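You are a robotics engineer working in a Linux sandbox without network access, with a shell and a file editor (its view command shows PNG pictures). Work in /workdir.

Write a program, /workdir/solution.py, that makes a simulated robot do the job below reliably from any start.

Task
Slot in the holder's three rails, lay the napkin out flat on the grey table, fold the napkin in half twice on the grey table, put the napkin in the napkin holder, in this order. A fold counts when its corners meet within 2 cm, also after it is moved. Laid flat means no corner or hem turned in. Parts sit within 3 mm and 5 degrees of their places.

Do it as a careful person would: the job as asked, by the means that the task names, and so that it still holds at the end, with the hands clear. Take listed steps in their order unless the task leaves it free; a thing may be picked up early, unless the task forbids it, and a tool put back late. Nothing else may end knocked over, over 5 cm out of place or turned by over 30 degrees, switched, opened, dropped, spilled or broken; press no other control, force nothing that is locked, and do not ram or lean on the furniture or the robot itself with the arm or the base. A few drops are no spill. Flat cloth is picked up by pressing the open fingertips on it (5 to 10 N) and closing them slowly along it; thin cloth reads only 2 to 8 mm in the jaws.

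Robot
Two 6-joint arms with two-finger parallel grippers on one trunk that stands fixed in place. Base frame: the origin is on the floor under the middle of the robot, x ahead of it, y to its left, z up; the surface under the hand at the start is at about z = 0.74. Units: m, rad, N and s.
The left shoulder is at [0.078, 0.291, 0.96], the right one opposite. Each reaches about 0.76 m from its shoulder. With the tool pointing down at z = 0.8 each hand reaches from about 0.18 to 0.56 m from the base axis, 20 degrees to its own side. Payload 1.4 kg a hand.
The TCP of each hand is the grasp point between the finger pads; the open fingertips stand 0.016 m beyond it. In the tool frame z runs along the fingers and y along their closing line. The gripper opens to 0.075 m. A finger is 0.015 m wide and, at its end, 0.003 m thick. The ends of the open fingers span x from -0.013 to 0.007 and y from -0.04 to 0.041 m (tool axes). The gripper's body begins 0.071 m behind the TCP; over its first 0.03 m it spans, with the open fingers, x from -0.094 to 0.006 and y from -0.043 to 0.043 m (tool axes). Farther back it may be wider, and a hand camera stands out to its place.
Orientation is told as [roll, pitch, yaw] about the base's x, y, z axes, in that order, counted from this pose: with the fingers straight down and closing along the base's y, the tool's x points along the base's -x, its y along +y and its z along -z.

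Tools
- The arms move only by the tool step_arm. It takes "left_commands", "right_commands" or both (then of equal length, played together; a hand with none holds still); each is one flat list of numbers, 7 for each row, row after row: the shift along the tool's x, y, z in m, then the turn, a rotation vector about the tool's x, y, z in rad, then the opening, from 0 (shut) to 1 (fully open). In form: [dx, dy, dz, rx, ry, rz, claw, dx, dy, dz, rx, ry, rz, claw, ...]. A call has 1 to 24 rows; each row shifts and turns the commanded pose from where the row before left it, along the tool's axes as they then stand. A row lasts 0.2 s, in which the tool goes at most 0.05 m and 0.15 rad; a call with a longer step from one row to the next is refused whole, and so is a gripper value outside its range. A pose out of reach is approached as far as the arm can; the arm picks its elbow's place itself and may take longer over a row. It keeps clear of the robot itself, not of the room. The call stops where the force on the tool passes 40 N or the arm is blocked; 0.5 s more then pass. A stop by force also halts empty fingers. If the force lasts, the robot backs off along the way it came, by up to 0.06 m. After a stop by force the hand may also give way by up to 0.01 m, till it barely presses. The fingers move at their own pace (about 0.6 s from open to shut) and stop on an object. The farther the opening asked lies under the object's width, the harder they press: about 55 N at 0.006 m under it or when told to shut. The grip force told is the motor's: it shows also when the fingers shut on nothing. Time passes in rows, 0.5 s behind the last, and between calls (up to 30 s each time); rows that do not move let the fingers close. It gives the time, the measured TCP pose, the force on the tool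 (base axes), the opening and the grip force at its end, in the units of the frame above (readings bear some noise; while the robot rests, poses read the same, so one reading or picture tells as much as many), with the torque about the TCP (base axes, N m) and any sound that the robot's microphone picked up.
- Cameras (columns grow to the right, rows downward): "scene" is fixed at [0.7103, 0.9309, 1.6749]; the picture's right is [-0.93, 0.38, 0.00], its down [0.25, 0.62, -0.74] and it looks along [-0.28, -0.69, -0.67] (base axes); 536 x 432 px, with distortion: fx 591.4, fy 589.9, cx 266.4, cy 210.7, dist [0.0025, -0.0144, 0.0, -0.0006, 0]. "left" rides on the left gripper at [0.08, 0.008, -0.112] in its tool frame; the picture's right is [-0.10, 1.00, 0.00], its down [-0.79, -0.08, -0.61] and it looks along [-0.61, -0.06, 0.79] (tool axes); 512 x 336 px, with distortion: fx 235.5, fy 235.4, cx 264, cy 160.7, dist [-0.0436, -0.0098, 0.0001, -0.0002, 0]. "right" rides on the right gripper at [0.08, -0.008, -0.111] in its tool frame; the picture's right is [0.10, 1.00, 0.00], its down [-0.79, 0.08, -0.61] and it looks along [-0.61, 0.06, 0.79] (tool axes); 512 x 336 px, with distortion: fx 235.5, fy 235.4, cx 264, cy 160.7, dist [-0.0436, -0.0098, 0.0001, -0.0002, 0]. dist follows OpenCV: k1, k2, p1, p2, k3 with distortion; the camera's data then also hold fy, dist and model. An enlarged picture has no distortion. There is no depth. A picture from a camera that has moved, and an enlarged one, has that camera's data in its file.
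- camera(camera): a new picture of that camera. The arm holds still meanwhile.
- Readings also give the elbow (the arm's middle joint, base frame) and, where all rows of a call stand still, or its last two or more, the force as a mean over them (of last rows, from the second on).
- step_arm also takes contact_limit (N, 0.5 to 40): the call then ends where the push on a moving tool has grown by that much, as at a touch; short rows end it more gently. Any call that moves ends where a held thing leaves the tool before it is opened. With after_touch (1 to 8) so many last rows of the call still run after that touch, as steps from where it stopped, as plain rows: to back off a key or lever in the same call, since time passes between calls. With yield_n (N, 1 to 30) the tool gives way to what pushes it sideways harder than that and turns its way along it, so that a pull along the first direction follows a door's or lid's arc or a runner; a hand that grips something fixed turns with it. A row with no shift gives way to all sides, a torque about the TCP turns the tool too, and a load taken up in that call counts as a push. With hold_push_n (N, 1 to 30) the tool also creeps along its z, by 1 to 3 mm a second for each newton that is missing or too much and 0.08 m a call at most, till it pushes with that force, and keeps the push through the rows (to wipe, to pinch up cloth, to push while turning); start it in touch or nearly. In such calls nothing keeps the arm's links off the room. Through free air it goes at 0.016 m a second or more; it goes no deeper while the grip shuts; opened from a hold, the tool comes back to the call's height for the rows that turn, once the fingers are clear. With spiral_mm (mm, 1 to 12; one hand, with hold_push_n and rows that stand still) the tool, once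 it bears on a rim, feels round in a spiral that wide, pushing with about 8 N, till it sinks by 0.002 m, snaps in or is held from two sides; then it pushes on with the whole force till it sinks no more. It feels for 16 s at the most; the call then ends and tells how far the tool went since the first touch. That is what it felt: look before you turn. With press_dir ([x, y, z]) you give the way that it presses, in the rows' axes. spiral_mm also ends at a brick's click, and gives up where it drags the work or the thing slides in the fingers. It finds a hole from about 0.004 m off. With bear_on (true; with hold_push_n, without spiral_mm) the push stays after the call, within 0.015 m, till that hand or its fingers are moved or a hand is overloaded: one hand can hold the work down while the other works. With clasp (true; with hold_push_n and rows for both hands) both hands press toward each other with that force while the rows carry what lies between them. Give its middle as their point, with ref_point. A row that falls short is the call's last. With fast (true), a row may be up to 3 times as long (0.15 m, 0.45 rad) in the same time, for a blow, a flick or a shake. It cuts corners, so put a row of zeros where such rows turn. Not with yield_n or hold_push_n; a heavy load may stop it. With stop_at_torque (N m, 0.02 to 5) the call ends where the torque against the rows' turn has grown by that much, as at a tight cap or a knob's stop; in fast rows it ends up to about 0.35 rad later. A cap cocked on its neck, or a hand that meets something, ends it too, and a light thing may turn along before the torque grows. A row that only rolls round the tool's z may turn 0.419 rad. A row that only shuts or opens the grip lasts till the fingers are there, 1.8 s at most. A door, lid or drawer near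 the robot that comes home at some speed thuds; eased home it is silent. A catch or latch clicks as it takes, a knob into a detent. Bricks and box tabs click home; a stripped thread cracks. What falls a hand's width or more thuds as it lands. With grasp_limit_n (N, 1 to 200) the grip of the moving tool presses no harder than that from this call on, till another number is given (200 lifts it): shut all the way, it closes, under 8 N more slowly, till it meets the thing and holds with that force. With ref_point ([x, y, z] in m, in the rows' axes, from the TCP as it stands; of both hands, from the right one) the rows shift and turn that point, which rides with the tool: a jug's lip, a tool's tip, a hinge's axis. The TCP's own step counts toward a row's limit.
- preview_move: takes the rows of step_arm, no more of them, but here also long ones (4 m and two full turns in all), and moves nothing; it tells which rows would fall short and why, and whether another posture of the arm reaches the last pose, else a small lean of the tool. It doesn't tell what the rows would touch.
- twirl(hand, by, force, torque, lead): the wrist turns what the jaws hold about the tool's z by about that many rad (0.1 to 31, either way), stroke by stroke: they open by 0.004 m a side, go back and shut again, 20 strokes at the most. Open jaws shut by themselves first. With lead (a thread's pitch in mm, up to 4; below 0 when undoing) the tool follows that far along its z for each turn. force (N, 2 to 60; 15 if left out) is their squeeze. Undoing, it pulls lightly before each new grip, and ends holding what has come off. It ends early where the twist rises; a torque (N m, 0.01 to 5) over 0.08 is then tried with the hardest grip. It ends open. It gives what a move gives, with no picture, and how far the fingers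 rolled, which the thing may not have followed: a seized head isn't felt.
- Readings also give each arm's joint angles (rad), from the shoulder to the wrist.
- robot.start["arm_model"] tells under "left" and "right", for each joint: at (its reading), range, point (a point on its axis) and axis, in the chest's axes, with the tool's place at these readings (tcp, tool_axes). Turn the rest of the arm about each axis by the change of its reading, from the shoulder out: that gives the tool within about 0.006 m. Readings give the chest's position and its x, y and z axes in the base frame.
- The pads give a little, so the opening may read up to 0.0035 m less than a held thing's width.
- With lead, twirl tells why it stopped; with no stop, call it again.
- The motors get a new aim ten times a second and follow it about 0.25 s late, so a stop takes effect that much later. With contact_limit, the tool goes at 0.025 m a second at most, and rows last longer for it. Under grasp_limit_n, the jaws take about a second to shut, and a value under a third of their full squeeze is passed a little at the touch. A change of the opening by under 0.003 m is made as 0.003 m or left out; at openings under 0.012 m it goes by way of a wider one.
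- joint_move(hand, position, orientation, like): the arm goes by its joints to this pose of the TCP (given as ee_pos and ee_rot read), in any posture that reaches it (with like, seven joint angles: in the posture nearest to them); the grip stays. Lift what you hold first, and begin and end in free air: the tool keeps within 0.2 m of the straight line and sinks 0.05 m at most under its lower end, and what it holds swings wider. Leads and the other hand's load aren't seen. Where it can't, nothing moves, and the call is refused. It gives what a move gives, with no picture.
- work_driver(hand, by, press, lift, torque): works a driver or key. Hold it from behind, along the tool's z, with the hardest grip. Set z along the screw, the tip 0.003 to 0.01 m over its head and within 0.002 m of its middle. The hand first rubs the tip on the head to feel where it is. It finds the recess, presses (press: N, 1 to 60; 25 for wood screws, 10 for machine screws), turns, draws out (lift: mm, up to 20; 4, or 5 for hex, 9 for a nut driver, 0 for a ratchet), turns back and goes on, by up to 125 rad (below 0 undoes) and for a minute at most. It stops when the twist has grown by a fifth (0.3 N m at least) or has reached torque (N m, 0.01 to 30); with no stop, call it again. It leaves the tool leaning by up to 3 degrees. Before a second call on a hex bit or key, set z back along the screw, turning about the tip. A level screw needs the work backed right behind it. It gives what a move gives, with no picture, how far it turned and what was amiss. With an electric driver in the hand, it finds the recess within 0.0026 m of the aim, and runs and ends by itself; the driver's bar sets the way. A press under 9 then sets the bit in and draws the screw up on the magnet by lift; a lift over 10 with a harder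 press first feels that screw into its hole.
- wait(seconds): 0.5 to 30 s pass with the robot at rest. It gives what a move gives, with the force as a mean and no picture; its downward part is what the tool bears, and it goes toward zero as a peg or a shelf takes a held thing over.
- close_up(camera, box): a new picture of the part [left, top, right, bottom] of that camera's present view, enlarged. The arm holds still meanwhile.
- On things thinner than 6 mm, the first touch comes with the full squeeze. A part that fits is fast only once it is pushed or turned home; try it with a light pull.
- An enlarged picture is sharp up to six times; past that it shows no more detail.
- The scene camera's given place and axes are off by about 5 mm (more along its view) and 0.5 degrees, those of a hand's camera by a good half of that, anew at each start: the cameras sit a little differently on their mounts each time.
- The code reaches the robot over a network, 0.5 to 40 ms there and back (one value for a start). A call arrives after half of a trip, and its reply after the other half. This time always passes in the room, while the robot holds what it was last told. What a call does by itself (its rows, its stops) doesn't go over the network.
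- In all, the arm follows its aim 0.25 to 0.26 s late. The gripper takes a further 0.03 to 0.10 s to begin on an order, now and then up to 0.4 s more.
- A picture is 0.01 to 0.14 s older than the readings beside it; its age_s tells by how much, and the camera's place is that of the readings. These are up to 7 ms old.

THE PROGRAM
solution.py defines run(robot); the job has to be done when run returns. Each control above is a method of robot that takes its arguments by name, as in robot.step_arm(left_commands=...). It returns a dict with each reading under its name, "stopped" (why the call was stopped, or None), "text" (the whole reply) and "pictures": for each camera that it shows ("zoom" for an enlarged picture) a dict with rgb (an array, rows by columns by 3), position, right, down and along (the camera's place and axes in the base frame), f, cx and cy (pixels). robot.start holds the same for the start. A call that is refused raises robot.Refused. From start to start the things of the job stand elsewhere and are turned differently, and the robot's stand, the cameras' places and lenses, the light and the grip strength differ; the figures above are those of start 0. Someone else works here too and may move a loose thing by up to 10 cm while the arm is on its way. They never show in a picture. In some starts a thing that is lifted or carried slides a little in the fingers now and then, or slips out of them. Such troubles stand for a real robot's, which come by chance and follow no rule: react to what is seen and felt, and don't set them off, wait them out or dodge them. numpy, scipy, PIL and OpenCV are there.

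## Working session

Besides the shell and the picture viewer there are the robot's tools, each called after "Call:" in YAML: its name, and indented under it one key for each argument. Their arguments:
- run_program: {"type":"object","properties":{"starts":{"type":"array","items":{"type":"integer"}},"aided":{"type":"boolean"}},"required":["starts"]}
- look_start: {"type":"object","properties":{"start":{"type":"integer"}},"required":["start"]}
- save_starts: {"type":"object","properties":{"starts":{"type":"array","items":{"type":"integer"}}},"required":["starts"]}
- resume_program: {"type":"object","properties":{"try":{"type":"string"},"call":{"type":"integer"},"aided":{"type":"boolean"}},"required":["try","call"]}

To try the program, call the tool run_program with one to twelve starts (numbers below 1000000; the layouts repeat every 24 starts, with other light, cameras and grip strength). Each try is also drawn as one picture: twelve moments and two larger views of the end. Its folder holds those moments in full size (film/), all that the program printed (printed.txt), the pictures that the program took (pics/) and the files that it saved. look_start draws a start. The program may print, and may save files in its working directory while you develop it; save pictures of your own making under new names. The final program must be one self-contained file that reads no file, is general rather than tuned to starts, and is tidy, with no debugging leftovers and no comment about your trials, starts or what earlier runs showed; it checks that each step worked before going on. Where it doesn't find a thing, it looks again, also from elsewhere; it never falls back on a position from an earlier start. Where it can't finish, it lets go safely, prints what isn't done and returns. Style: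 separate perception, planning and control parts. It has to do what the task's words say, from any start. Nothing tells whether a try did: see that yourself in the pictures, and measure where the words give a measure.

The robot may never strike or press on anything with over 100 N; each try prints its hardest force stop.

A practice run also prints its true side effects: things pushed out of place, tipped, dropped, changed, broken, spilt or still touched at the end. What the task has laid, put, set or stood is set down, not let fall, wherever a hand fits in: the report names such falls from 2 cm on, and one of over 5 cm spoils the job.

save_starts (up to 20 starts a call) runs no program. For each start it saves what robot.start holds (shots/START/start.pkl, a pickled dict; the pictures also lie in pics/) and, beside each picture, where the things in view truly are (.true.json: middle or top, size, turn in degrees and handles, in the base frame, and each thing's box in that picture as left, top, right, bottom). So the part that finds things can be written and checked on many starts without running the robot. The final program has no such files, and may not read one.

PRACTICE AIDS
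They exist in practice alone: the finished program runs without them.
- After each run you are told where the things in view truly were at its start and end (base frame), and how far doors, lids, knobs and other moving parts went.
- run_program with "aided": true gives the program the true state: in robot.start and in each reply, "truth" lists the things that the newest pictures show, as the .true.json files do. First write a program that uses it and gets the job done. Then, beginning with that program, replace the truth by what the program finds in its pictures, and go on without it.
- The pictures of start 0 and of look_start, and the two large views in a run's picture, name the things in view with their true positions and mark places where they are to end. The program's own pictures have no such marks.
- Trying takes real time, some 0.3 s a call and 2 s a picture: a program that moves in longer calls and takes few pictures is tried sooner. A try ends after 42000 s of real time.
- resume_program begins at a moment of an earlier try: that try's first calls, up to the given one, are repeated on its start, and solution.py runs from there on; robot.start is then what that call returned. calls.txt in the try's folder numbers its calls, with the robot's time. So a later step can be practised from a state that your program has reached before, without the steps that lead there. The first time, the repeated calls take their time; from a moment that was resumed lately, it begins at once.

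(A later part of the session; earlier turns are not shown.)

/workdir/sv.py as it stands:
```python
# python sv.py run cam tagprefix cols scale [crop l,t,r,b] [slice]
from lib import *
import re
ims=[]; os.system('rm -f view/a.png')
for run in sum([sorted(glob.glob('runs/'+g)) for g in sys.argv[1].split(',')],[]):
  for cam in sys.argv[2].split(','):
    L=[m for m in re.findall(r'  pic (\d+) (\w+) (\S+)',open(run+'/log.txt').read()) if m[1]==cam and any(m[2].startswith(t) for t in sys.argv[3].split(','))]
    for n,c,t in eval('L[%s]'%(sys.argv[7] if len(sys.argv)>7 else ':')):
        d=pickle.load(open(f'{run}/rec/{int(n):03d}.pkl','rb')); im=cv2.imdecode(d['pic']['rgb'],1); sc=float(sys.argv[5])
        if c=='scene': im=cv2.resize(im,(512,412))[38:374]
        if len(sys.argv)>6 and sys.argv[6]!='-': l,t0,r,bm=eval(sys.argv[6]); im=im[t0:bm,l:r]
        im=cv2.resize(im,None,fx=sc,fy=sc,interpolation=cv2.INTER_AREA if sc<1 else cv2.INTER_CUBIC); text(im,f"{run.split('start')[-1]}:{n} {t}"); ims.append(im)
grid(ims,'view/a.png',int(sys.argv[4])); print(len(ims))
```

```bash
cd /workdir && awk '/^APEX/{c++} c==1' runs/117_start183/log.txt | grep -v "cal chi\|RESYNC\|  pic " | cut -c1-260 | head -40; echo ......; awk '/^APEX/{c++} c==3' runs/117_start183/log.txt | grep -v "cal chi\|RESYNC\|  pic " | cut -c1-220 | head -70
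```

```text
APEX 01
  ROUTE gap -0.035 [0] [['right']]
    TEXT right hand out of reach, approached as far as the arm can: row 7 (row 7: the arm would meet the other arm; short by 0.018 m and 0.122 rad)
    t=127.1 real=260 r n=12 tip=[ 455.5 -210.3  886.6] miss=[ -7.8  74.7 -66.6] rot=[-1.9  0.2 36.8] lag=[ 188.  107.  157. -222.   39. -483.] F=[0.8, -0.9, 2.5] w=0.0729 gf=0.2 
  STUCK
    t=128.9 real=265 r n=3 tip=[ 399.6 -233.1  886.8] miss=[ 0.9  0.4 -0.5] rot=[ 0.1 -0.3 -0.4] lag=[-10. -28.  18. -25.  -2. -12.] F=[5.4, 2.4, 0.1] w=0.0729 gf=0.1 
  ROUTE gap -0.035 [0] [['right']]
    TEXT right hand out of reach, approached as far as the arm can: row 2 (row 2: the arm would meet the other arm; short by 0.015 m and 0.07 rad)
    t=129.9 real=267 r n=7 tip=[ 405.5 -224.2  880.1] miss=[ 42.1  88.6 -60.1] rot=[-1.8  0.3 32.2] lag=[ 181.  307. -187. -107.   38. -409.] F=[-3.9, -1.6, -0.3] w=0.0729 gf=0.0 
  STUCK
    t=131.7 real=271 r n=3 tip=[ 354.1 -252.6  881.1] miss=[-0.4 -0.2 -1.3] rot=[-0.1  0.3 -0. ] lag=[-11. -21.  14. -14.  -5. -18.] F=[3.6, 2.2, 0.7] w=0.0729 gf=0.0 
  ROUTE gap -0.035 [0] [['right']]
    TEXT right hand out of reach, approached as far as the arm can: row 1 (row 1: the arm would meet the other arm; short by 0.007 m and 0.017 rad)
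    t=132.5 real=274 r n=6 tip=[ 370.6 -237.2  870.5] miss=[ 77.  101.6 -50.5] rot=[-1.7  0.1 26.9] lag=[ 186.  438. -396.  -34.   38. -311.] F=[-3.7, -1.8, -1.8] w=0.0729 gf=0.0 
  STUCK
    t=134.3 real=278 r n=3 tip=[ 333.2 -281.8  872.6] miss=[-1.5  0.  -2.3] rot=[-0.   0.8  0. ] lag=[-11. -17.  14. -12. -12. -19.] F=[4.2, 1.4, 1.0] w=0.0729 gf=0.0 
  re-aim right [-4. -3.  0.] 0.8 -> 0.7
    TEXT right hand out of reach, approached as far as the arm can: row 4 (row 4: the arm would meet the other arm; short by 0.014 m and 0.035 rad)
    t=135.7 real=281 r n=10 tip=[ 373.4 -226.1  822.9] miss=[ 70.   87.3 -67.9] rot=[-0.8 -0.  16.2] lag=[ 151.  454. -382.  -54.   27. -160.] F=[-4.3, -2.4, 0.6] w=0.0618 gf=0.0 
    TEXT right hand out of reach, approached as far as the arm can: row 1 (row 1: the arm would meet the other arm; short by 0.017 m and 0.052 rad)
    t=137.6 real=285 r n=7 tip=[ 374.5 -220.9  817.6] miss=[ 68.9  82.  -62.6] rot=[-0.7 -0.2 15. ] lag=[ 137.  432. -377.  -38.   27. -153.] F=[-4.0, -2.1, 1.5] w=0.0459 gf=0.0 
    TEXT right hand out of reach, approached as far as the arm can: row 4 (row 4: the arm would meet the other arm; short by 0.014 m and 0.0 rad)
    t=139.7 real=288 r n=5 tip=[ 374.2 -221.5  876.4] miss=[-0.1  0.4 20.4] rot=[-0.2  0.5  0.2] lag=[ -7. -43. -79. 103.   0. -11.] F=[-1.2, 0.0, -2.9] w=0.0459 gf=0.0 
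    TEXT right hand out of reach, approached as far as the arm can: row 1 (row 1: the arm would meet the other arm; short by 0.025 m and 0.017 rad)
    t=141.1 real=291 r n=1 tip=[ 371.1 -222.9  876.3] miss=[ 3.   1.7 20.5] rot=[ 0.1 -0.2  0.3] lag=[ 12. -43. -79.  90.   0. -11.] F=[-1.0, -0.4, -3.2] w=0.0459 gf=0.1 
  ROUTE gap -0.035 [0] [['right']]
    TEXT right hand out of reach, approached as far as the arm can: row 1 (row 1: the arm would meet the other arm; short by 0.03 m and 0.07 rad)
    t=142.6 real=294 r n=5 tip=[ 370.1 -222.1  874. ] miss=[ 73.3  83.3 -54. ] rot=[-0.2 -1.3 14.9] lag=[ 137.  404. -332. -100.   29. -151.] F=[-3.8, -2.7, 0.5] w=0.0528 gf=0.1 
  STUCK
    t=144.6 real=297 r n=3 tip=[ 348.8 -279.1  875.4] miss=[-0.9  2.2 -1.6] rot=[-0.1  0.6 -0.2] lag=[ -1. -16.   9. -11.  15.  -6.] F=[3.9, 1.8, 0.1] w=0.075 gf=0.0 
  ROUTE gap -0.035 [0] [['right']]
    TEXT right hand out of reach, approached as far as the arm can: row 2 (row 2: the arm would meet the other arm; short by 0.011 m and 0.017 rad)
    t=145.6 real=299 r n=6 tip=[ 387.4 -237.   858.6] miss=[ 56.   98.2 -38.6] rot=[ 0.4 -0.7  9.6] lag=[ 195.  358. -342.  -39.   13.   35.] F=[-4.5, -1.6, -0.8] w=0.075 gf=0.1 
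  STUCK
    t=147.5 real=302 r n=3 tip=[ 334.3 -262.7  860.3] miss=[-0.3 -0.9 -1.9] rot=[-0.3  0.4 -0.3] lag=[-11. -18.  14. -17.  18. -13.] F=[3.7, 2.0, 0.6] w=0.075 gf=0.1 
  ROUTE gap -0.035 [0] [['right']]
    TEXT right hand out of reach, approached as far as the arm can: row 3 (row 3: the arm would meet the other arm; short by 0.033 m and 0.035 rad)
    t=148.6 real=304 r n=6 tip=[ 380.1 -219.8  850.1] miss=[ 63.3  80.9 -30.1] rot=[ 0.8 -0.9  6.8] lag=[ 135.  349. -368.   18.  -22.   24.] F=[-4.7, -2.0, -1.0] w=0.075 gf=0.1 
  STUCK
    t=150.5 real=307 r n=3 tip=[ 346.9 -270.6  851.4] miss=[ 0.8  0.8 -1.6] rot=[-0.1  0.2 -0.5] lag=[ -7. -16.   9. -17.  16.  -6.] F=[3.5, 1.6, 0.2] w=0.075 gf=0.0 
......
APEX 32
    t=408.3 real=756 r n=9 tip=[ 428.9 -273.3  825.3] miss=[ 0.2 -0.1 -5.3] rot=[0.1 0.7 0.3] lag=[  7.  -8.   9. -17.  11. -26.] F=[2.8, -1.5, 0.7] w=0.0729 gf=0.1 
  re-aim right [ 1. -1.  0.] 1.1 -> 1.1
    t=409.7 real=759 r n=4 tip=[ 431.5 -282.   754.9] miss=[3.  2.  0.1] rot=[ 0.3 -0.3 -0.4] lag=[ -8.  26.   3. -15.  10.  -9.] F=[1.3, 1.0, 2.4] w=0.0459 gf=0.1 
    t=410.4 real=761 r n=1 tip=[ 432.3 -281.7  753.1] miss=[2.3 1.7 1.9] rot=[ 0.1 -0.2  0.1] lag=[ 11.  25. -20.  -9. -14.  15.] F=[-4.0, -2.3, 1.4] w=0.0459 gf=0.1 
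    t=411.1 real=762 r n=1 tip=[ 435.8 -279.6  754.6] miss=[-1.2 -0.4  0.4] rot=[-0.2  0.1  0.2] lag=[ 12.  22. -16.  11. -10.  13.] F=[-5.4, -0.7, 1.2] w=0.0459 gf=0.0 
    t=412.7 real=765 r n=5 tip=[ 430.5 -279.7  739.6] miss=[ 4.1 -0.3 -5.6] rot=[ 0.2 -0.6  0.1] lag=[  6.  39.  11. -41. -16.   9.] F=[-1.5, -1.0, 8.0] w=0.0459 gf=0.1 
  slips {'right': np.float64(3.4)}
    t=414.6 real=770 r n=7 tip=[ 429.2 -278.   738.7] miss=[ 1.4 -1.7  1. ] rot=[-0.4 -0.7 -0.2] lag=[  0.  41.  15.  11. -18.   3.] F=[-3.3, -0.9, 8.4] w=0.0459 gf=0.0 
  pressed right [-1.4  1.7 -1. ] tilt 0.5
    t=416.7 real=777 r n=8 tip=[ 427.9 -279.8  738.8] miss=[1.2 1.7 0.2] rot=[ 0.1 -0.3  0.1] lag=[  4.  27.  15.  16. -20.   2.] F=[0.5, 1.1, 6.6] w=0.0021 gf=34.9 
    t=417.8 real=780 r n=3 tip=[ 429.3 -280.   752.1] miss=[-0.2  1.9 -1.1] rot=[0.4 0.  0.1] lag=[  2. -25. -12.   9.  -0.   0.] F=[-0.2, 0.6, -3.1] w=0.0021 gf=34.6 
  widths {'right': 0.0021} 0.046 drifts [1.8]
    t=422.8 real=791 l n=20 tip=[ 570.2  -33.3 1063.2] miss=[ 1.1  0.4 -3.2] rot=[0.4 0.3 0.1] lag=[-10.   1. -36.  -1. -11.  16.] F=[2.1, -2.2, 1.3] w=0.0018 gf=21.2 
    t=422.8 real=791 r n=20 tip=[ 566.8 -312.7 1056.6] miss=[ 4.5 -0.2  3.4] rot=[-0.2 -1.1  0.3] lag=[-10.  26. -29.   4. -15.  12.] F=[-8.8, 0.8, -6.4] w=0.0021 gf=34.4 
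    t=423.6 real=792 l n=1 tip=[ 568.7  -29.4 1064.1] miss=[ 2.6  4.1 -4.1] rot=[0.8 0.4 0.5] lag=[-15.   1. -61.  49.  -6. -24.] F=[9.4, -5.5, 2.8] w=0.0018 gf=21.6 
    t=423.6 real=792 r n=1 tip=[ 568.  -314.7 1056. ] miss=[ 3.4 -5.6  4. ] rot=[-0.7 -1.1 -0.5] lag=[-17.  18. -15.   4.  -4. -21.] F=[2.0, 2.1, 2.0] w=0.0021 gf=34.9 
  stretch 0.295 reached 0.285 0.0018 0.0021
NAPKIN z-hang open 0.16 top 1.117 [[579, -203, 996], [514, -296, 849], [586, -334, 1032], [588, -10, 1028]] sides [196. 186. 200. 324.]
HANG span 0.281 yaws [-1.57  1.57]
    t=429.0 real=806 l n=24 tip=[372.1 -34.3 835.3] miss=[-85.8   2.  -83.3] rot=[ 0.4 23.7 -0.7] lag=[  9.  31.  -8.  14. -21.   6.] F=[-2.2, 2.8, 0.8] w=0.0018 gf=21.5 
    t=429.0 real=806 r n=24 tip=[ 366.5 -312.6  833.4] miss=[-80.2  -0.9 -81.4] rot=[ 0.1 22.2  0.9] lag=[  9.  15.   7.  17. -11.   1.] F=[-1.0, -0.6, 1.1] w=0.0021 gf=34.4 
    t=430.9 real=812 l n=7 tip=[286.5 -32.3 752.3] miss=[-0.2  0.1 -0.3] rot=[0.2 0.3 0.1] lag=[  9.  28.  -1.  22. -18. -17.] F=[-4.2, 5.1, 1.5] w=0.0018 gf=21.3 
    t=430.9 real=812 r n=7 tip=[ 280.1 -312.3  752.4] miss=[ 6.2 -1.2 -0.4] rot=[-0.5 -0.8 -0.1] lag=[ 9. 26. -2.  6. -7. -8.] F=[-0.1, -0.7, 2.3] w=0.0021 gf=34.5 
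    t=432.0 real=814 l n=3 tip=[283.7 -29.6 755.4] miss=[ 2.6 -2.6  0.6] rot=[-0.4 -0.5  0.3] lag=[  9. -13. -13.  11. -15. -12.] F=[-0.3, 0.8, -2.1] w=0.0399 gf=0.0 
    t=432.0 real=814 r n=3 tip=[ 276.  -312.2  758. ] miss=[10.4 -1.3 -2. ] rot=[-0.4 -1.8 -0.1] lag=[  7. -23.  -8.  -4.  -7. -10.] F=[1.3, 0.2, -1.3] w=0.0399 gf=0.1 
    t=433.6 real=817 l n=5 tip=[304.6 -29.5 829.3] miss=[-1.4 -0.5  1. ] rot=[0.4 0.2 0.2] lag=[ -7. -21.   1.  25.  16.  18.] F=[6.7, -6.8, -0.6] w=0.0399 gf=0.0 
    t=433.6 real=817 r n=5 tip=[ 298.9 -311.5  831.9] miss=[-2.7 -0.9  0.5] rot=[-0.6  0.8 -0.1] lag=[ -8. -22. -14.  23.   6. -10.] F=[1.2, 0.6, -3.0] w=0.0399 gf=0.0 
    t=437.1 real=819 l n=15 tip=[290.  421.  940.1] miss=[ 0.  -1.  -0.1] rot=[-0.3  0.2  0. ] lag=[ -9. -23.  11. -11.  12.  20.] F=[4.2, 1.5, 0.5] w=0.0399 gf=0.2 
    t=437.1 real=819 r n=15 tip=[ 289.8 -422.2  941.2] miss=[ 0.2  2.2 -1.2] rot=[0.5 0.6 0.2] lag=[ -5. -17. -18.  -9.  12.  20.] F=[-1.3, 0.9, -2.6] w=0.0399 gf=0.2 
NAPKIN check1 open 0.36 top 0.784 [[308, -221, 745], [404, -303, 741], [307, -327, 743], [268, -6, 741]] sides [219. 126. 100. 323.]
GAPS1 xy gaps [100. 106. 126. 219. 323. 327.]
SHEET [ 354. -164.] 0.18 [229. 304.] rim [152. 141. 128. 109.  92.] unseen 3 place [ 424. -173.] 0.0
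    t=441.0 real=821 l n=15 tip=[401.1  21.9 990.5] miss=[2.2 1.  1.4] rot=[ 0.1 -0.4  0.4] lag=[  8.  22. -22.  15.  -8. -14.] F=[-7.6, 6.3, -5.7] w=0.0738 gf=0.1 
    t=441.0 real=821 r n=15 tip=[ 416.  -335.9  956. ] miss=[-0.1  1.2  1.7] rot=[-0.1 -0.4 -0.3] lag=[ 14.  12.  -9.   8. -14.  -9.] F=[-6.4, 0.2, -2.7] w=0.0741 gf=0.0 
CHECKPOINT round_328 call 328
AREA 0.35
GRIPS [([0.457, -0.282], 1.1, 0.0)] U:b
    t=444.7 real=824 l n=15 tip=[290.2 422.  941.3] miss=[-0.2 -2.  -1.3] rot=[-0.2  0.3 -0. ] lag=[ -5. -24.  17. -15.  14.  23.] F=[4.7, 0.6, 2.1] w=0.0738 gf=0.0 
    t=446.4 real=825 r n=6 tip=[ 406.2 -282.7  818.3] miss=[3.2 0.5 1.7] rot=[ 0.2 -0.7 -0.5] lag=[  9.  18.  11. -22.  14.  -9.] F=[0.6, -0.3, 1.5] w=0.0741 gf=0.0 
  re-aim right [ 5. -4.  0.] 1.1 -> 0.8
    t=447.8 real=826 r n=4 tip=[ 411.5 -289.4  754.4] miss=[2.9 3.7 0.6] rot=[ 0.3 -0.3 -0.1] lag=[ -3.  23.   5. -15.  10.  -9.] F=[-0.6, -0.7, 1.5] w=0.0459 gf=0.0 
    t=448.5 real=827 r n=1 tip=[ 413.  -287.3  753.7] miss=[1.4 1.5 1.3] rot=[ 0.1 -0.2 -0.1] lag=[ 11.  22. -15. -14. -13.  20.] F=[-5.3, -1.1, 0.8] w=0.0459 gf=0.1 
    t=449.2 real=828 r n=1 tip=[ 414.5 -286.6  754.5] miss=[-0.1  0.8  0.5] rot=[-0.1  0.1  0.3] lag=[ 14. -22. -16.  14. -11.  18.] F=[0.0, -0.9, -3.0] w=0.0459 gf=0.0 
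    t=450.8 real=830 r n=5 tip=[ 409.2 -285.9  739.8] miss=[ 5.2  0.1 -5.8] rot=[ 0.3 -0.4  0.3] lag=[  6.  43.   4. -36. -16.   8.] F=[-1.9, 0.0, 10.0] w=0.0459 gf=0.1 
  slips {'right': np.float64(5.0)}
    t=452.7 real=834 r n=7 tip=[ 409.1 -285.1  740.2] miss=[ 0.2 -0.7 -0.4] rot=[-0.2 -0.  -0.6] lag=[  1.  49.   3.  15. -40.  -4.] F=[-3.4, 0.2, 8.6] w=0.0459 gf=0.2 
  pressed right [-0.2  0.7  0.4] tilt 0.0
    t=454.8 real=839 r n=8 tip=[ 407.4 -285.7  739.7] miss=[1.7 0.6 0.5] rot=[ 0.2 -0.4 -0.4] lag=[ -0.  25.  12.  12. -39.  -8.] F=[0.9, 1.1, 7.4] w=0.0018 gf=56.8 
    t=455.9 real=841 r n=3 tip=[ 411.2 -283.8  753.8] miss=[-2.1 -1.3 -1.5] rot=[-0.1  0.3 -0.5] lag=[ -2. -25.  -9.  12.  -8.  -8.] F=[-0.9, -0.2, -4.0] w=0.0018 gf=57.4 
  widths {'right': 0.0018} 0.046 drifts [1.6]
    t=457.2 real=844 r n=4 tip=[ 411.9 -283.7  852.9] miss=[-2.8 -1.4 -0.6] rot=[-0.1  0.6 -0.5] lag=[ -2. -26. -11.  21.  -8.  -8.] F=[-0.4, -0.2, -2.5] w=0.0018 gf=56.9 
    t=461.2 real=853 r n=17 tip=[ 443.  -150.8 1293.3] miss=[ 7.   0.8 -3.3] rot=[ 0.3  0.6 -0.5] lag=[  6.  -5. -23. -20.  10.  27.] F=[0.7, -0.5, -1.1] w=0.0021 gf=56.4 
    t=465.1 real=860 l n=17 tip=[358.1 -38.8 915.7] miss=[ 0.2 -5.4  4.3] rot=[-0.9 -0.6 -1.1] lag=[ 10.  27.   7. -34.  -5.  15.] F=[1.4, 1.0, 4.1] w=0.0738 gf=0.0 
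    t=466.6 real=862 l n=1 tip=[358.3 -41.5 917.7] miss=[ 0.  -2.8  2.3] rot=[-0.5 -0.2 -0.5] lag=[-10.  22. -18. -21. -24. -17.] F=[-3.7, 2.8, 0.9] w=0.0738 gf=0.1 
    t=467.4 real=863 r n=1 tip=[ 443.1 -151.2 1293.3] miss=[ 6.9  1.2 -3.3] rot=[-0.2  0.4 -0.3] lag=[  8.  -5. -23. -20.  10.  19.] F=[0.7, 0.6, -1.3] w=0.0021 gf=57.0 
    t=468.1 real=865 l n=1 tip=[358.4 -42.9 918.4] miss=[-0.1 -1.3  1.6] rot=[-0.4 -0.1 -0.2] lag=[-10.  20. -14. -21. -19. -16.] F=[-4.4, 3.4, 1.7] w=0.0738 gf=0.1 
  tip roll 0.0 length 0.263 rise -0.107 width 0.045
    t=470.1 real=869 r n=7 tip=[ 452.6 -148.4 1181.8] miss=[-2.6 -1.6  0.8] rot=[0.1 0.4 0. ] lag=[  6.  17. -18.  26.   1.  18.] F=[-1.8, -0.3, -2.1] w=0.0021 gf=56.8 
    t=470.8 real=870 l n=1 tip=[358.4 -42.9 918.4] miss=[-0.1 -1.3  1.6] rot=[-0.4 -0.1 -0.2] lag=[-10.  20. -14. -21. -19. -16.] F=[-3.1, 2.6, 1.0] w=0.0738 gf=0.0 
  tip roll 0.0 length 0.322 rise 0.059 width 0.043
    t=473.1 real=876 r n=9 tip=[ 444.9 -151.4 1240.7] miss=[5.1 1.4 0.9] rot=[-0.3 -0.3  0.2] lag=[  7. -10.  -1. -20.  10. -27.] F=[3.7, 1.0, 5.7] w=0.0021 gf=56.9 
    t=473.9 real=877 l n=1 tip=[358.4 -42.9 918.4] miss=[-0.1 -1.3  1.6] rot=[-0.4 -0.1 -0.2] lag=[-10.  20. -14. -21. -19. -16.] F=[-4.0, 3.5, 1.7] w=0.0738 gf=0.1 
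  tip roll 0.7 length 0.305 rise -0.017 width 0.027
    t=476.3 real=882 r n=8 tip=[ 451.8 -147.8 1220.6] miss=[-1.8 -2.2  3.9] rot=[ 0.2 -0.5  0.1] lag=[  6.   9. -12.  12.  12. -23.] F=[-2.0, -1.7, -4.0] w=0.0021 gf=57.4 
    t=477.0 real=883 l n=1 tip=[358.4 -42.9 918.4] miss=[-0.1 -1.3  1.6] rot=[-0.4 -0.1 -0.2] lag=[-10.  20. -14. -21. -19. -16.] F=[-4.7, 3.1, 2.1] w=0.0738 gf=0.0 
  tip roll 1.4 length 0.333 rise 0.029 width 0.033
    t=481.6 real=894 r n=20 tip=[ 444.2 -152.3 1253.4] miss=[ 5.8  2.3 -0. ] rot=[ 0.6 -0.2 -0.2] lag=[ -9. -15.  13. -34.  12.  28.] F=[1.7, 1.0, 2.0] w=0.0018 gf=57.2 
    t=482.3 real=895 l n=1 tip=[358.4 -42.9 918.4] miss=[-0.1 -1.3  1.6] rot=[-0.4 -0.1 -0.2] lag=[-10.  20. -14. -21. -19. -16.] F=[-3.2, 2.8, 2.5] w=0.0738 gf=0.1 
  tip roll -0.7 length 0.261 rise -0.072 width 0.030
```

```bash
cd /workdir && cat av.py | head -30; python sv.py '117_*' scene z-hang 4 0.6 - 0:12
```

```text
# python av.py globs tag cols [slice]: plan views round the napkin with true corners
from lib import *
import re
ims=[]
for run in sum([sorted(glob.glob('runs/'+g)) for g in sys.argv[1].split(',')],[]):
    L=[m for m in re.findall(r'  pic (\d+) (\w+) (\S+)',open(run+'/log.txt').read()) if any(m[2].startswith(t) for t in sys.argv[2].split(','))]
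    for n,cam,t in eval('L[%s]'%(sys.argv[4] if len(sys.argv)>4 else ':')):
        d=load(f'{run}/rec/{int(n):03d}.pkl'); T=[x for x in d['truth'] or [] if x['name']=='napkin']
        if not T: continue
        c=np.array(T[0]['own_corners']); mid=np.array(T[0]['centre']); ch=Chart(mid-.22,mid+.22,.0017)
        im=np.dstack([ch.draw(d['view'],d['view'].rgb[...,k],TABLE_Z+.003) for k in (2,1,0)]); im=np.clip(im*150/np.median(im),0,255).astype(np.uint8)
        for i,p in enumerate(c): q=tuple(int(v) for v in ch.index(p)[::-1]); cv2.circle(im,q,2,(0,255,255),-1); cv2.putText(im,f'{i}:{(p[2]-TABLE_Z)*1000:.0f}',q,0,.4,(0,255,255))
        text(im,f"{run.split('start')[-1]}:{n} {t}"); ims.append(im)
grid(ims,'view/a.png',int(sys.argv[3])); print(len(ims))
8
```

View /workdir/view/a.png

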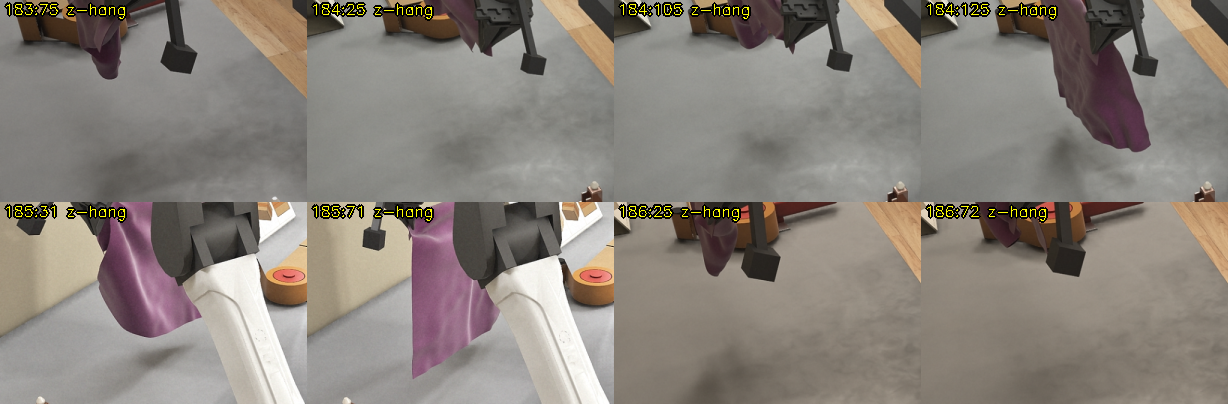

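```bash
cd /workdir && python av.py '117_*' apex 6; grep -h "z-hang open\|^APEX" runs/117_start18[3456]/log.txt | cut -c1-160
```

```text
18
APEX 01
APEX 32
APEX 32
NAPKIN z-hang open 0.16 top 1.117 [[579, -203, 996], [514, -296, 849], [586, -334, 1032], [588, -10, 1028]] sides [196. 186. 200. 324.]
APEX 30
APEX 3a
APEX 10
APEX 1-
NAPKIN z-hang open 0.16 top 1.184 [[472, -19, 1150], [511, 59, 1061], [523, -253, 960], [476, -179, 915]] sides [284. 125. 328.  99.]
APEX 2
APEX 01
APEX 03
NAPKIN z-hang open 0.13 top 1.113 [[516, 52, 1064], [520, -161, 974], [518, -283, 895], [521, -266, 1015]] sides [322. 231. 145. 121.]
APEX 01
NAPKIN z-hang open 0.12 top 1.101 [[522, 51, 1046], [545, -286, 1038], [522, -241, 793], [447, 36, 860]] sides [201. 338. 250. 295.]
APEX 03
NAPKIN z-hang open 0.15 top 1.109 [[513, 35, 1025], [595, -34, 925], [501, -242, 795], [547, -293, 1032]] sides [330. 147. 263. 247.]
NAPKIN z-hang open 0.13 top 1.083 [[535, -283, 1046], [536, -249, 794], [504, 80, 827], [525, 21, 1041]] sides [304. 254. 332. 223.]
APEX 0
APEX 03
NAPKIN z-hang open 0.15 top 1.109 [[568, 41, 1044], [583, -220, 1017], [565, -294, 838], [595, -282, 1043]] sides [324. 263. 195. 208.]
APEX 21
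APEX 12
NAPKIN z-hang open 0.16 top 1.137 [[571, 36, 1046], [565, 38, 1064], [595, -281, 1041], [525, -94, 953]] sides [166.  19. 321. 218.]
APEX 21
APEX 0b
```

View /workdir/view/a.png

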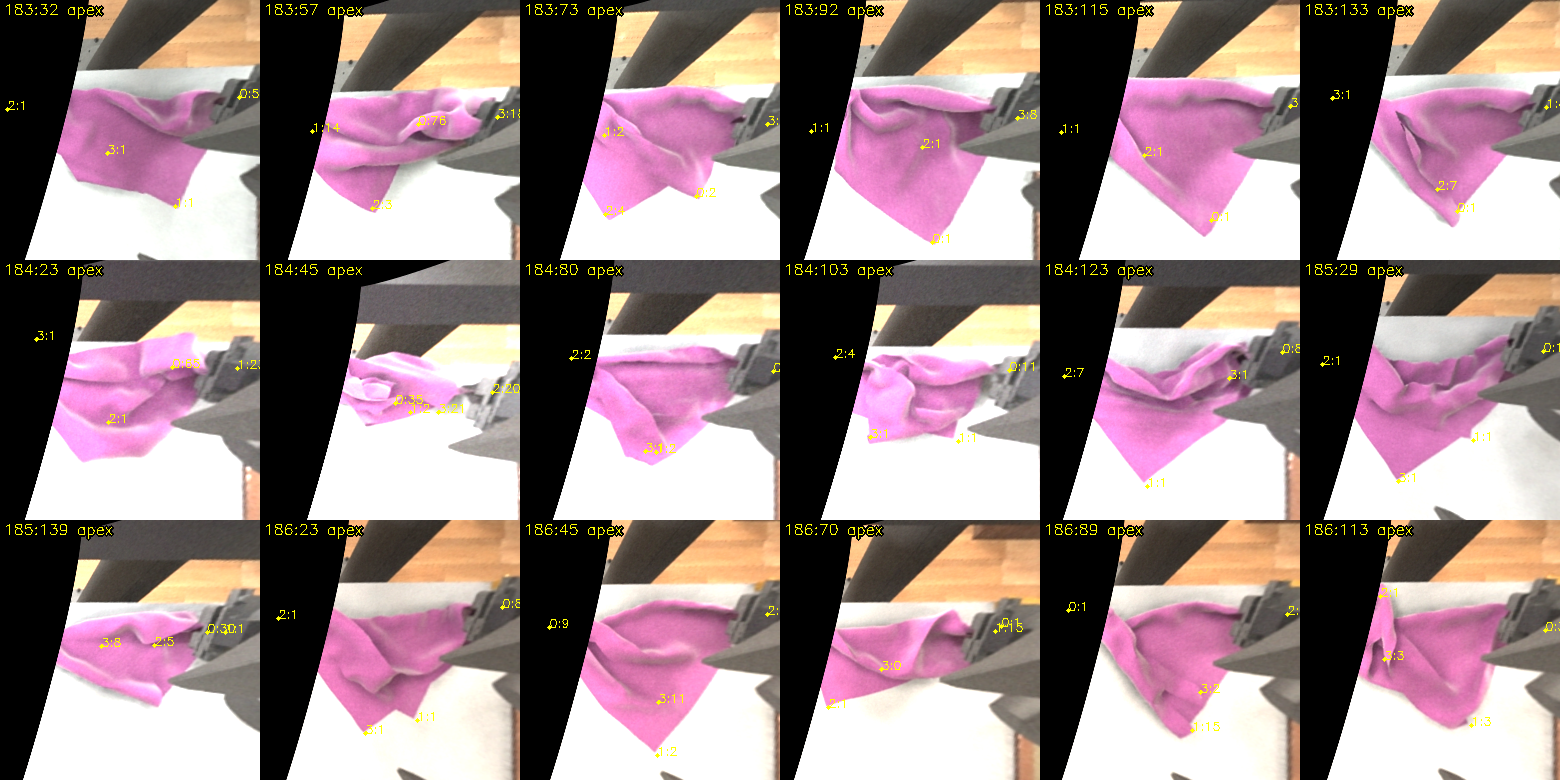

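```bash
cd /workdir && cat parts/p45* parts/p78*
```

```text
# =============================================================================
# Planning: the folds
# =============================================================================

HALF_SIDE = NAPKIN_SIDE / 2
AHEAD, LEFT = direction(0.0), direction(np.pi / 2)


def half_place(holder):
    """Where the halved napkin is to lie for both hands to reach its near end: x runs along it, y from its crease to its hems."""
    corner = [0.39, min(holder.p[1] - np.interp(holder.p[0], (0.45, 0.49), (0.205, 0.17)), 0.02), TABLE_Z]
    return flat_pose(corner, -0.55) @ Pose([HALF_SIDE, -HALF_SIDE / 2, 0.0])


class CreasePoses:
    """The poses of hands that hold the first crease, on its way from the pinched line to its place.

    The frames' x point at the hems. BITE is how far the cloth reaches up between the fingers."""

    BITE = 0.02

    def __init__(self, left, right, place):
        self.end = place @ flat_pose([0.0, -HALF_SIDE / 2, 0.0], np.pi / 2)
        self.line = flat_pose(at_height((left.tip + right.tip) / 2, TABLE_Z + 0.012), heading(left.tip - right.tip) - np.pi / 2)
        self.holds = {arm: self.line.inverse() @ tip_pose(at_height(arm.tip, (arm.goal @ FINGERTIP)[2]), arm.pose.R) for arm in (left, right)}

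    def station(self, arm, back, height, tilt=0.5):
        """The hand so far before the end and so high, its fingers pointing at the hems by as near to tilt as they can."""
        poses = [self.end @ Pose([self.BITE + back, 0.0, height], rot([0.0, -each, 0.0])) @ self.holds[arm]
                 for each in sorted(np.arange(-4, 12) * 0.1, key=lambda other: abs(other - tilt))]
        return next((pose for pose in poses if can_hold(arm, pose)), poses[0])

    def path(self, arm):
        """Up till both halves hang free, and then back and down so that they trail."""
        free = HALF_SIDE - 0.028
        top = self.station(arm, free + 0.12, free + 0.042)
        return ([arching(self.line @ self.holds[arm], top, part, up) for part, up in ((0.0, 0.35), (0.15, 0.7), (0.4, 1.0), (0.7, 1.0), (1.0, 1.0))],
                [self.station(arm, *where) for where in ((free - 0.03, free - 0.015), (0.012, 0.025), (-0.003, 0.012))])


def scoop_pose(lower_tip, way, roll, opening, lean=1.04):
    """A hand that points this way with one finger over the other, as flat as the table lets it.

    At no roll the camera is on its left, and roll takes it down."""
    axes = tool_axes(way - np.pi / 2 + roll, lean * direction(way))
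    return tip_pose(np.asarray(lower_tip) + (opening / 2 + 0.002) * np.sign(axes[2, 1]) * axes[:, 1], axes)


class HemPoses:
    """The hands' poses for the second fold, in the frame of the halved napkin's near open corner.

    The right hand takes the crease near its end and lifts it. The left one puts a finger under the raised hem,
    runs along it to the corner and takes both layers by their faces."""

    HOLD, GRIP = np.array([0.044, 0.026 - HALF_SIDE, 0.0]), np.array([0.03, -0.042, 0.012])

    @staticmethod
    def holding(tip, raised=0.0, opening=0.0):
        """The right hand at the crease; raised, from 0 to 1, tips the end of the crease up."""
        return scoop_pose(tip, np.pi / 2 + 0.15, -0.3 * raised, opening, 1.04 + 0.16 * raised)

    @staticmethod
    def tracing(tip, roll=0.0, opening=JAW_TRAVEL):
        """The left hand at the hem; roll keeps it clear of the other hand and of the stand."""
        return scoop_pose(tip, -0.5 - 0.15 * roll, roll, opening)


class HemTurn:
    """The way of the held hem in the second fold: up, away from the robot while the free half trails, and back over that half.

    corners has, for each hand, the frame of the lower corner that its own is to meet, and holds where its fingertip lies from its own.
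    A station is x, height, pitch and the part of the way gone to those frames. DOWN lists legs: a speed, stations, and how far
    from their places the corners are then looked for. slope is how much higher the left hand holds the hanging sheet."""

    RISE = ((0.03, 0.1, 0.4, 0.0), (0.0, 0.22, 0.7, 0.4), (-0.11, 0.32, 0.7))
    DOWN = ((0.015, ((0.02, 0.275, 0.7), (0.12, 0.21, 0.6), (0.17, 0.16, 0.5), (0.13, 0.12, 0.4)), 0.08),
            (0.012, ((0.08, 0.065, 0.1),), 0.045),
            (0.012, ((0.03, 0.012, 0.0),), 0.0))
    DEPTH = 0.036

    def __init__(self, frame, holds):
        self.holds, self.slope = holds, 0.015
        sides = {arm: Pose(((frame.inverse() @ arm.goal @ FINGERTIP)[1] - hold[1]) * LEFT) for arm, hold in holds.items()}
        self.begins = {arm: frame @ side for arm, side in sides.items()}
        self.corners = {arm: flat_pose(frame.p + [0.02, -0.015, 0.0], -0.3) @ side for arm, side in sides.items()}

    @property
    def place(self):
        one, other = self.corners.values()
        return one.toward(other, 0.5) @ flat_pose([HALF_SIDE / 2, 0.0, 0.0], np.pi)

    def aim(self, seen):
        """Moves the frames to where the corners were seen. One that was not seen goes with the other."""
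        log('  lower', {a.name: None if s is None else (s[:2] * 1000).round() for a, s in seen.items()})  #DEV
        found = [shift for shift in seen.values() if shift is not None]
        mean = np.mean(found or [np.zeros(3)], axis=0)
        for arm, shift in seen.items():
            self.corners[arm] @= Pose(mean if shift is None else mean + np.clip(shift - mean, -0.015 * AHEAD, 0.015 * AHEAD))

    def pose(self, arm, x, height, pitch, part=1.0, opening=0.0):
        """A hand that holds the hem from its side; pitch points the cloth down."""
        own, other = self.corners[arm], next(corner for each, corner in self.corners.items() if each is not arm)
        depth, y, _ = self.holds[arm]
        height += arm.side * np.interp(height, (0.1, 0.2), (0.0, self.slope / 2))
        tip = [x + (own.inverse() @ other.p)[0] * abs(y) / HALF_SIDE, y, height] + (depth - self.DEPTH) * rot(2 * pitch * LEFT) @ AHEAD
        hand = (HemPoses.tracing if arm.side > 0 else HemPoses.holding)(tip, 0.0, opening)
        return self.begins[arm].toward(own, part) @ hand.turned(pitch * LEFT, tip)

    def leaving(self, arm, aside, opening):
        return self.pose(arm, 0.03 - aside / 8, 0.011, 0.0, 1.0, opening).shifted(aside * arm.side * self.corners[arm].R[:, 1])


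class Folder:
    """Folds the napkin in half twice, and puts it in the holder. Each step gives the sheet that it leaves, or None."""

    RIDGE_OPENING, INSET = 0.045, 0.018

    def __init__(self, bench):
        self.bench, self.rig, self.hands = bench, bench.rig, ClothHands(bench)
        self.crease, self.holds = None, {}
        self.tilts = {self.rig.left: 0.002, self.rig.right: -0.02}

    def find_corner(self, arm, sheet, corner, hover, z=TABLE_Z + 0.001):
        """The frame of one of the sheet's corners, as the camera sees it from close by. None if it is not there."""
        self.bench.travel({arm: hover}, JAW_TRAVEL)
        DEV['tag'] = 'corner'  #DEV
        points = sheet.outline_in(Sight(self.rig.look(arm.name), z))
        points = points[np.linalg.norm(points - sheet.at(*corner), axis=1) < 0.1]
        seen = sheet.fitted(points, 1e-4) if len(points) > 70 else None
        if seen: log('  corner', arm.name, corner, len(points), ((seen.at(*corner) - sheet.at(*corner)) @ sheet.frame.R * 1000).round(1), round(seen.frame.yaw - sheet.frame.yaw, 3))  #DEV
        if seen is None or np.linalg.norm((points - seen.at(*corner))[:, :2], axis=1).min() > 0.015:
            return None
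        return Pose(seen.at(*corner), seen.frame.R)

    def bring_to(self, sheet, place, slack, turn):
        """Slides the sheet to a place, if it lies farther from it than slack or is turned by more than turn."""
        for _ in range(6):
            if sheet is None or norm(sheet.frame.p - place.p) < slack and abs(wrap(sheet.frame.yaw - place.yaw)) < turn:
                return sheet
            step = flat_pose(place.p, sheet.frame.yaw + np.clip(wrap(place.yaw - sheet.frame.yaw), -1.2, 1.2))
            spots = [sheet.frame.p] + sorted((sheet.at(u, v) for u in (-0.4, 0.4) for v in (-0.4, 0.4)), key=lambda spot: norm(spot - place.p))
            if not self.hands.slide(spots, step @ sheet.frame.inverse()):
                return None
            sheet = self.bench.check_sheet(step, sheet.half)
        return None

    def find_middle(self, arm, sheet, pose):
        """Where the middle line ends on this arm's side: it looks at both corners, with the hand standing as in pose.

        The sheet's x runs across the middle line. Gives None if it sees neither corner."""
        side = np.sign((sheet.frame.inverse() @ pose.p)[1])
        seen = self.bench.look_over(arm, sheet, tool_yaw(pose), TABLE_Z + 0.002)
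        if seen is None:
            return None
        for run in (0.13, 0.1, 0.07, 0.04, 0.0):
            raised = carry_pose(pose @ FINGERTIP + (0.1 - 0.3 * run) * UP, tool_yaw(pose), np.clip(pose.R[:, 2] @ direction(tool_yaw(pose)), -0.3, 0.3))
            hovers = {end: arm.chain.solve(raised.shifted(end * run * sheet.frame.R[:, 0]))[0] for end in (-1, 1)}
            if all(arm.chain.off_stand(q) > 0.035 for q in hovers.values()):
                break
        corners = {end: self.find_corner(arm, seen, (end, side), arm.chain.forward(q)) for end, q in hovers.items()}
        found = [corner.p - end * HALF_SIDE * seen.frame.R[:, 0] for end, corner in corners.items() if corner is not None]
        return np.mean(found, axis=0) if found else None

    def lay(self, crease):
        """Lifts the pinched line and draws it down to its place. The right hand lets go of it. Tells whether the left one keeps it."""
        rig, right = self.rig, self.rig.right
        paths = [crease.path(arm) for arm in self.bench.arms]
        for speed, *parts in zip((0.02, 0.015), *paths):
            rig.move(*[dict(zip(self.bench.arms, map(Way, poses))) for poses in zip(*parts)], speed=speed)
            if len(self.hands.holding()) < 2:
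                return False
        rig.settle(self.bench.arms, 0.003)
        zoom(rig, 'z-laid', crease.end @ [0.08, 0, 0]); log('  widths', [a.width for a in self.bench.arms])  #DEV
        rig.move({right: Way(opening=0.018)}, *[{right: Way(crease.station(right, *where))} for where in
                                                ((-0.007, 0.012), (-0.025, 0.02, 0.2), (-0.02, 0.08, 0.1))], speed=0.012)
        return bool(self.hands.holding())

    def ridge_pose(self, arm, sheet):
        """The pinch at this arm's end of the middle line, or None."""
        bench, inset = self.bench, -self.INSET * arm.side * sheet.frame.R[:, 1]
        outside = pinch_pose(arm, sheet.at(0, arm.side) + inset, heading(inset), 0.0, bench.holder)[0]
        bench.rest([] if self.hands.holding() else [self.rig.other(arm)])
        middle = None if outside is None else self.find_middle(arm, sheet, outside)
        if middle is None:
            return None
        return pinch_pose(arm, middle + inset, sheet.frame.yaw - np.pi / 2, 0.0, bench.holder, 0.25 - 0.05 * arm.side)[0]

    def pinch_ridge(self, sheet):
        """Pinches up both ends of the middle line. Tells whether both hands hold it in a single pleat."""
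        for _ in range(3):
            poses = {arm: self.ridge_pose(arm, sheet) for arm in self.bench.arms if arm not in self.hands.holding()}
            log('FOLD', {a.name: p and (p @ FINGERTIP).round(3).tolist() + [round(tool_yaw(p), 2), round(float(np.arccos(-p.R[2, 2])), 2), round(self.tilts[a], 3)] for a, p in poses.items()})  #DEV
            if None in poses.values():
                break
            self.bench.travel({arm: hovering(pose) for arm, pose in poses.items()}, self.RIDGE_OPENING)
            for arm in self.hands.pinch({arm: tilted(pose, self.tilts[arm]) for arm, pose in poses.items()}, self.RIDGE_OPENING, within=0.0025):
                self.tilts[arm] += np.clip(4 * self.hands.drifts.get(arm, 0.0), -0.015, 0.015)
            for arm in [arm for arm in self.hands.holding() if arm.width > 0.004]:
                self.hands.unpinch([arm], self.RIDGE_OPENING)
            if len(self.hands.holding()) == 2:
                return True
        for arm in self.hands.holding():
            self.hands.unpinch([arm], self.RIDGE_OPENING)
        return False

    def halve(self, sheet):
        """Pinches up the middle line, lifts that, and lays both halves down behind it."""
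        if not self.pinch_ridge(sheet):
            return None
        zoom(self.rig, 'z-pinched', sheet.frame.p)  #DEV
        place = half_place(self.bench.holder)
        self.crease = CreasePoses(*self.bench.arms, place)
        return Sheet(place, HALVED) if self.lay(self.crease) else None

    def hand_over(self, sheet, crease):
        """The left hand lays its end of the crease on a finger of the right one, which runs up to that end and takes it.

        Gives the frame of the sheet's near open corner as each arm has it, or None."""
        rig, (left, right) = self.rig, self.bench.arms
        own = Pose(sheet.at(-1, 1), sheet.frame.R)

        def under(x, back=0.0, z=0.008, opening=0.04):
            return own @ HemPoses.holding([x, HemPoses.HOLD[1] - back, z], 0.0, opening).turned(3 * (x - 0.035) * UP, [x, HemPoses.HOLD[1], z])

        rig.go(left, crease.station(left, 0.002, 0.035, -0.4), speed=0.012, settle=0.004)
        self.bench.travel({right: under(0.085, 0.06, 0.05)}, 0.04)
        DEV['tag'] = 'before'; rig.look('right'); hem_shot(rig, {left: own}, 'before')  #DEV
        rig.go(right, under(0.08, 0.04), speed=0.02, settle=0.003)
        rig.go(right, under(0.08), speed=0.012, free=False)
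        rig.move({left: Way(crease.station(left, 0.0, 0.028, -0.3))}, {left: Way(opening=0.018)},
                 *[{left: Way(crease.station(left, *where, -0.4).shifted(-out * own.R[:, 0]))} for out, *where in
                   ((0.0, -0.004, 0.028), (0.0, -0.018, 0.034), (0.03, -0.015, 0.08), (0.03, 0.06, 0.09))], speed=0.012, free=False)
        rig.go(right, under(HemPoses.HOLD[0]), speed=0.012, free=False, settle=0.004)
        DEV['tag'] = 'trace'  #DEV
        end = outer_corner(rig.look("right"), own @ Pose(-HALF_SIDE * LEFT), -1, 0.018, 0.06)
        end = -0.012 if end is None else np.clip(end[0], -0.03, 0.01)
        log('  depth right', end)  #DEV
        x = HemPoses.HOLD[0] + min(end, 0.0)
        rig.move({right: Way(under(x))}, {right: Way(under(x, opening=0.0), 0.0)}, {right: Way()}, speed=0.009, free=False)
        self.holds[right] = np.array([x - end, 0.03, 0.0])
        corner = self.find_corner(left, sheet, (-1, 1), own @ carry_pose([0.02, -0.03, 0.08], -0.9), TABLE_Z + 0.002)
        return {left: Pose(corner.p, own.R), right: own @ Pose(end * AHEAD)} if corner is not None and self.hands.holding() else None

    def take_hem(self, frames):
        """Lifts the end of the crease, and takes the hem's corner with the left hand. Tells whether both hands hold."""
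        rig, (left, right), grip = self.rig, self.bench.arms, HemPoses.GRIP

        def tracing(tip, roll=0.0, opening=JAW_TRAVEL):
            return {left: Way(frames[left] @ HemPoses.tracing(tip, roll, opening), opening)}

        def lifting(height, raised):
            return {right: Way(frames[right] @ HemPoses.holding([self.holds[right][0], HemPoses.HOLD[1] + 0.004, height], raised))}

        rig.move(tracing([-0.025, -0.05, 0.06], 0.3) | lifting(0.045, 1.0), tracing([-0.022, -0.118, 0.03], 0.4),
                 tracing([-0.02, -0.122, 0.014], 0.4), speed=0.02, settle=0.003)
        hem_shot(rig, frames, 'ready'); rig.look('left')  #DEV
        rig.move(tracing([0.03, -0.122, 0.012], 0.35), tracing([0.032, -0.085, 0.013], 0.2), tracing(grip) | lifting(0.03, 0.6), speed=0.012, free=False)
        hem_shot(rig, frames, 'at'); rig.look('left')  #DEV
        self.holds[left] = at_height(grip, 0.0)
        rig.move(tracing(grip + 0.003 * UP, 0.0, 0.0), {left: Way()}, speed=0.009, free=False)
        hem_shot(rig, frames, 'aside')  #DEV
        return len(self.hands.holding()) == 2

    def follow(self, turn, stations, speed):
        """Takes the held hem through these stations. Tells whether both hands keep it."""
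        self.rig.move(*[{arm: Way(turn.pose(arm, *station)) for arm in self.bench.arms} for station in stations], speed=speed, free=False)
        hem_shot(self.rig, turn.corners, f'at{stations[-1][1]}')  #DEV
        return len(self.hands.holding()) == 2

    def hang(self, turn):
        """Lifts the sheet by the held hem, and levels that till the sheet hangs straight. Tells whether both hands keep it."""
        right, stations = self.rig.right, HemTurn.RISE
        for _ in range(4):
            if not self.follow(turn, stations, 0.02):
                return False
            self.rig.settle(self.bench.arms, 0.003)
            low = outer_corner(self.rig.look("right"), turn.corners[right] @ Pose(-0.09 * AHEAD), -1, 0.03, 0.1)
            log('  hang', low, turn.slope)  #DEV
            if low is None or abs(low[1]) < 0.012:
                break
            turn.slope, stations = turn.slope - 0.55 * low[1], stations[-1:]
        return True

    def turn_hem(self, frames):
        """Hangs the sheet up, lays its free half down, and brings the held half back over that.

        Each hand aims at the corner that it sees under its own. Gives the quarter's place, or None if a hand lost the hem."""
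        rig, arms = self.rig, self.bench.arms
        turn = HemTurn(frames[rig.right], self.holds)
        if not self.hang(turn):
            return None
        for speed, stations, reach in HemTurn.DOWN:
            if not self.follow(turn, stations, speed):
                return None
            if reach:
                turn.aim({arm: outer_corner(rig.look(arm.name), turn.corners[arm], arm.side, 0.002, reach) for arm in arms})
        rig.settle(arms, 0.003)
        hem_shot(rig, turn.corners, 'land')  #DEV
        rig.move({arm: Way(turn.leaving(arm, 0.0, JAW_TRAVEL), JAW_TRAVEL) for arm in arms}, speed=0.009, free=False)
        rig.move({arm: Way(turn.leaving(arm, 0.06, 0.04), 0.04) for arm in arms}, speed=0.012, free=False)
        self.hands.withdraw(arms)
        hem_shot(rig, turn.corners, 'left')  #DEV
        return turn.place

    def quarter(self, sheet):
        """Brings the near end of the halved napkin onto the far one. The quarter's x points from its last crease to its hems."""
        frames = self.hand_over(sheet, self.crease)
        place = self.turn_hem(frames) if frames and self.take_hem(frames) else None
        if place is None:
            return None
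        self.bench.rest([self.rig.right])
        return self.bench.check_quarter(place, -1.0)

    def scoop(self, crease):
        """Takes a crease, whose x points into the cloth, by its faces with the left hand. Tells whether that holds it.

        One finger rests on the table like a dustpan, and the right hand slides the napkin up it. That rolls the crease over,
        so the finger runs along under it before the jaws shut."""
        rig, (left, right), inward, press = self.rig, self.bench.arms, crease.R[:, 0], -6.0 * UP

        def pan(y, z, opening=0.04, x=-0.011):
            return crease @ scoop_pose([x, y, z], 0.0, np.pi, opening)

        end = pinch_pose(right, crease @ [0.04, 0.02, 0.0], crease.yaw + np.pi, 1.1, self.bench.holder, 0.4)[0]
        if end is None:
            return False
        begin = end.shifted(0.04 * inward)
        self.bench.travel({left: pan(0.04, 0.07, x=-0.025), right: hovering(begin)}, 0.04)
        rig.move({left: Way(pan(0.04, 0.012)), right: Way(begin.shifted(0.015 * UP), 0.06)}, speed=0.025, settle=0.003)
        self.hands.rock(self.hands.touch_down({right: begin}))
        rig.go(left, pan(0.04, -0.004), push=-4.0 * UP, speed=0.006, free=False)
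        rig.go(right, right.goal.shifted(-0.05 * inward), push=press, speed=0.008, free=False)
        rig.move({left: Way(pan(0.04, 0.01)), right: Way(right.pose, push=press)}, {left: Way(pan(-0.025, 0.01))}, speed=0.009, free=False)
        DEV['tag'] = 'under'; rig.look("left"); hem_shot(rig, {left: crease}, 'under')  #DEV
        rig.move({left: Way(pan(0.0, 0.01))}, {left: Way(pan(0.0, 0.012, 0.0), 0.0)}, {left: Way()}, speed=0.009, free=False)
        log('  scooped', left.width)  #DEV
        self.hands.withdraw([right] if self.hands.holding() else [left, right])
        return bool(self.hands.holding())

    def tow_in(self, arm):
        """Draws the held crease over the right rail, and lays it down before the left one."""
        inside = self.bench.holder @ flat_pose([0.0, 0.0, BASE_TOP], -np.pi / 2)

        def station(x, z, lean, opening=0.0):
            return {arm: Way(inside @ scoop_pose([x, -0.009, z], 0.0, np.pi, opening, lean), opening)}

        self.rig.move(station(0.2, 0.066, 0.85), speed=0.015); zoom(self.rig, 'z-tow', inside @ [.25, 0, 0])  #DEV
        self.rig.move(station(0.2, 0.066, 0.85), station(0.11, 0.066, 0.7), station(0.05, 0.06, 0.6), station(-0.04, 0.028, 0.6),
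                      station(-0.052, 0.014, 0.55), speed=0.015, settle=0.003)
        zoom(self.rig, 'z-laid', inside.p)  #DEV
        self.rig.move(station(-0.068, 0.014, 0.3, 0.03), station(-0.085, 0.028, 0.1, 0.04), station(-0.085, 0.08, 0.1, 0.04), speed=0.012, free=False)

    def check_inside(self, arm):
        """The quarter, if it lies neatly between the rails; else None."""
        self.bench.look_at_holder(arm)
        inside = self.bench.holder @ flat_pose([0.0, 0.0, BASE_TOP], -np.pi / 2)
        sheet = self.bench.check_quarter(inside, 0.3)
        zoom(self.rig, 'z-inside', inside.p, .15)  #DEV
        return sheet if sheet is not None and np.abs(inside.inverse() @ sheet.frame.p)[:2].max() < 0.035 else None

    def put_in_holder(self, sheet):
        """Turns the quarter's last crease to the holder, scoops it up and draws it in."""
        bench, arm = self.bench, self.rig.left
        for _ in range(4):
            bench.look_at_holder(arm)
            beside = flat_pose(bench.holder @ [-0.015, -0.35, 0.0], bench.holder.yaw - 1.5)
            sheet = self.bring_to(sheet, beside, 0.03, 0.15)
            if sheet is None:
                return None
            seen = bench.look_over(arm, sheet, -0.7, TABLE_Z + 0.008)
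            if seen is not None and self.scoop(flat_pose(seen.at(-1, 0), seen.frame.yaw)):
                self.tow_in(arm)
                return self.check_inside(arm)
            sheet = bench.check_sheet(sheet.frame, QUARTERED)
        return None
```

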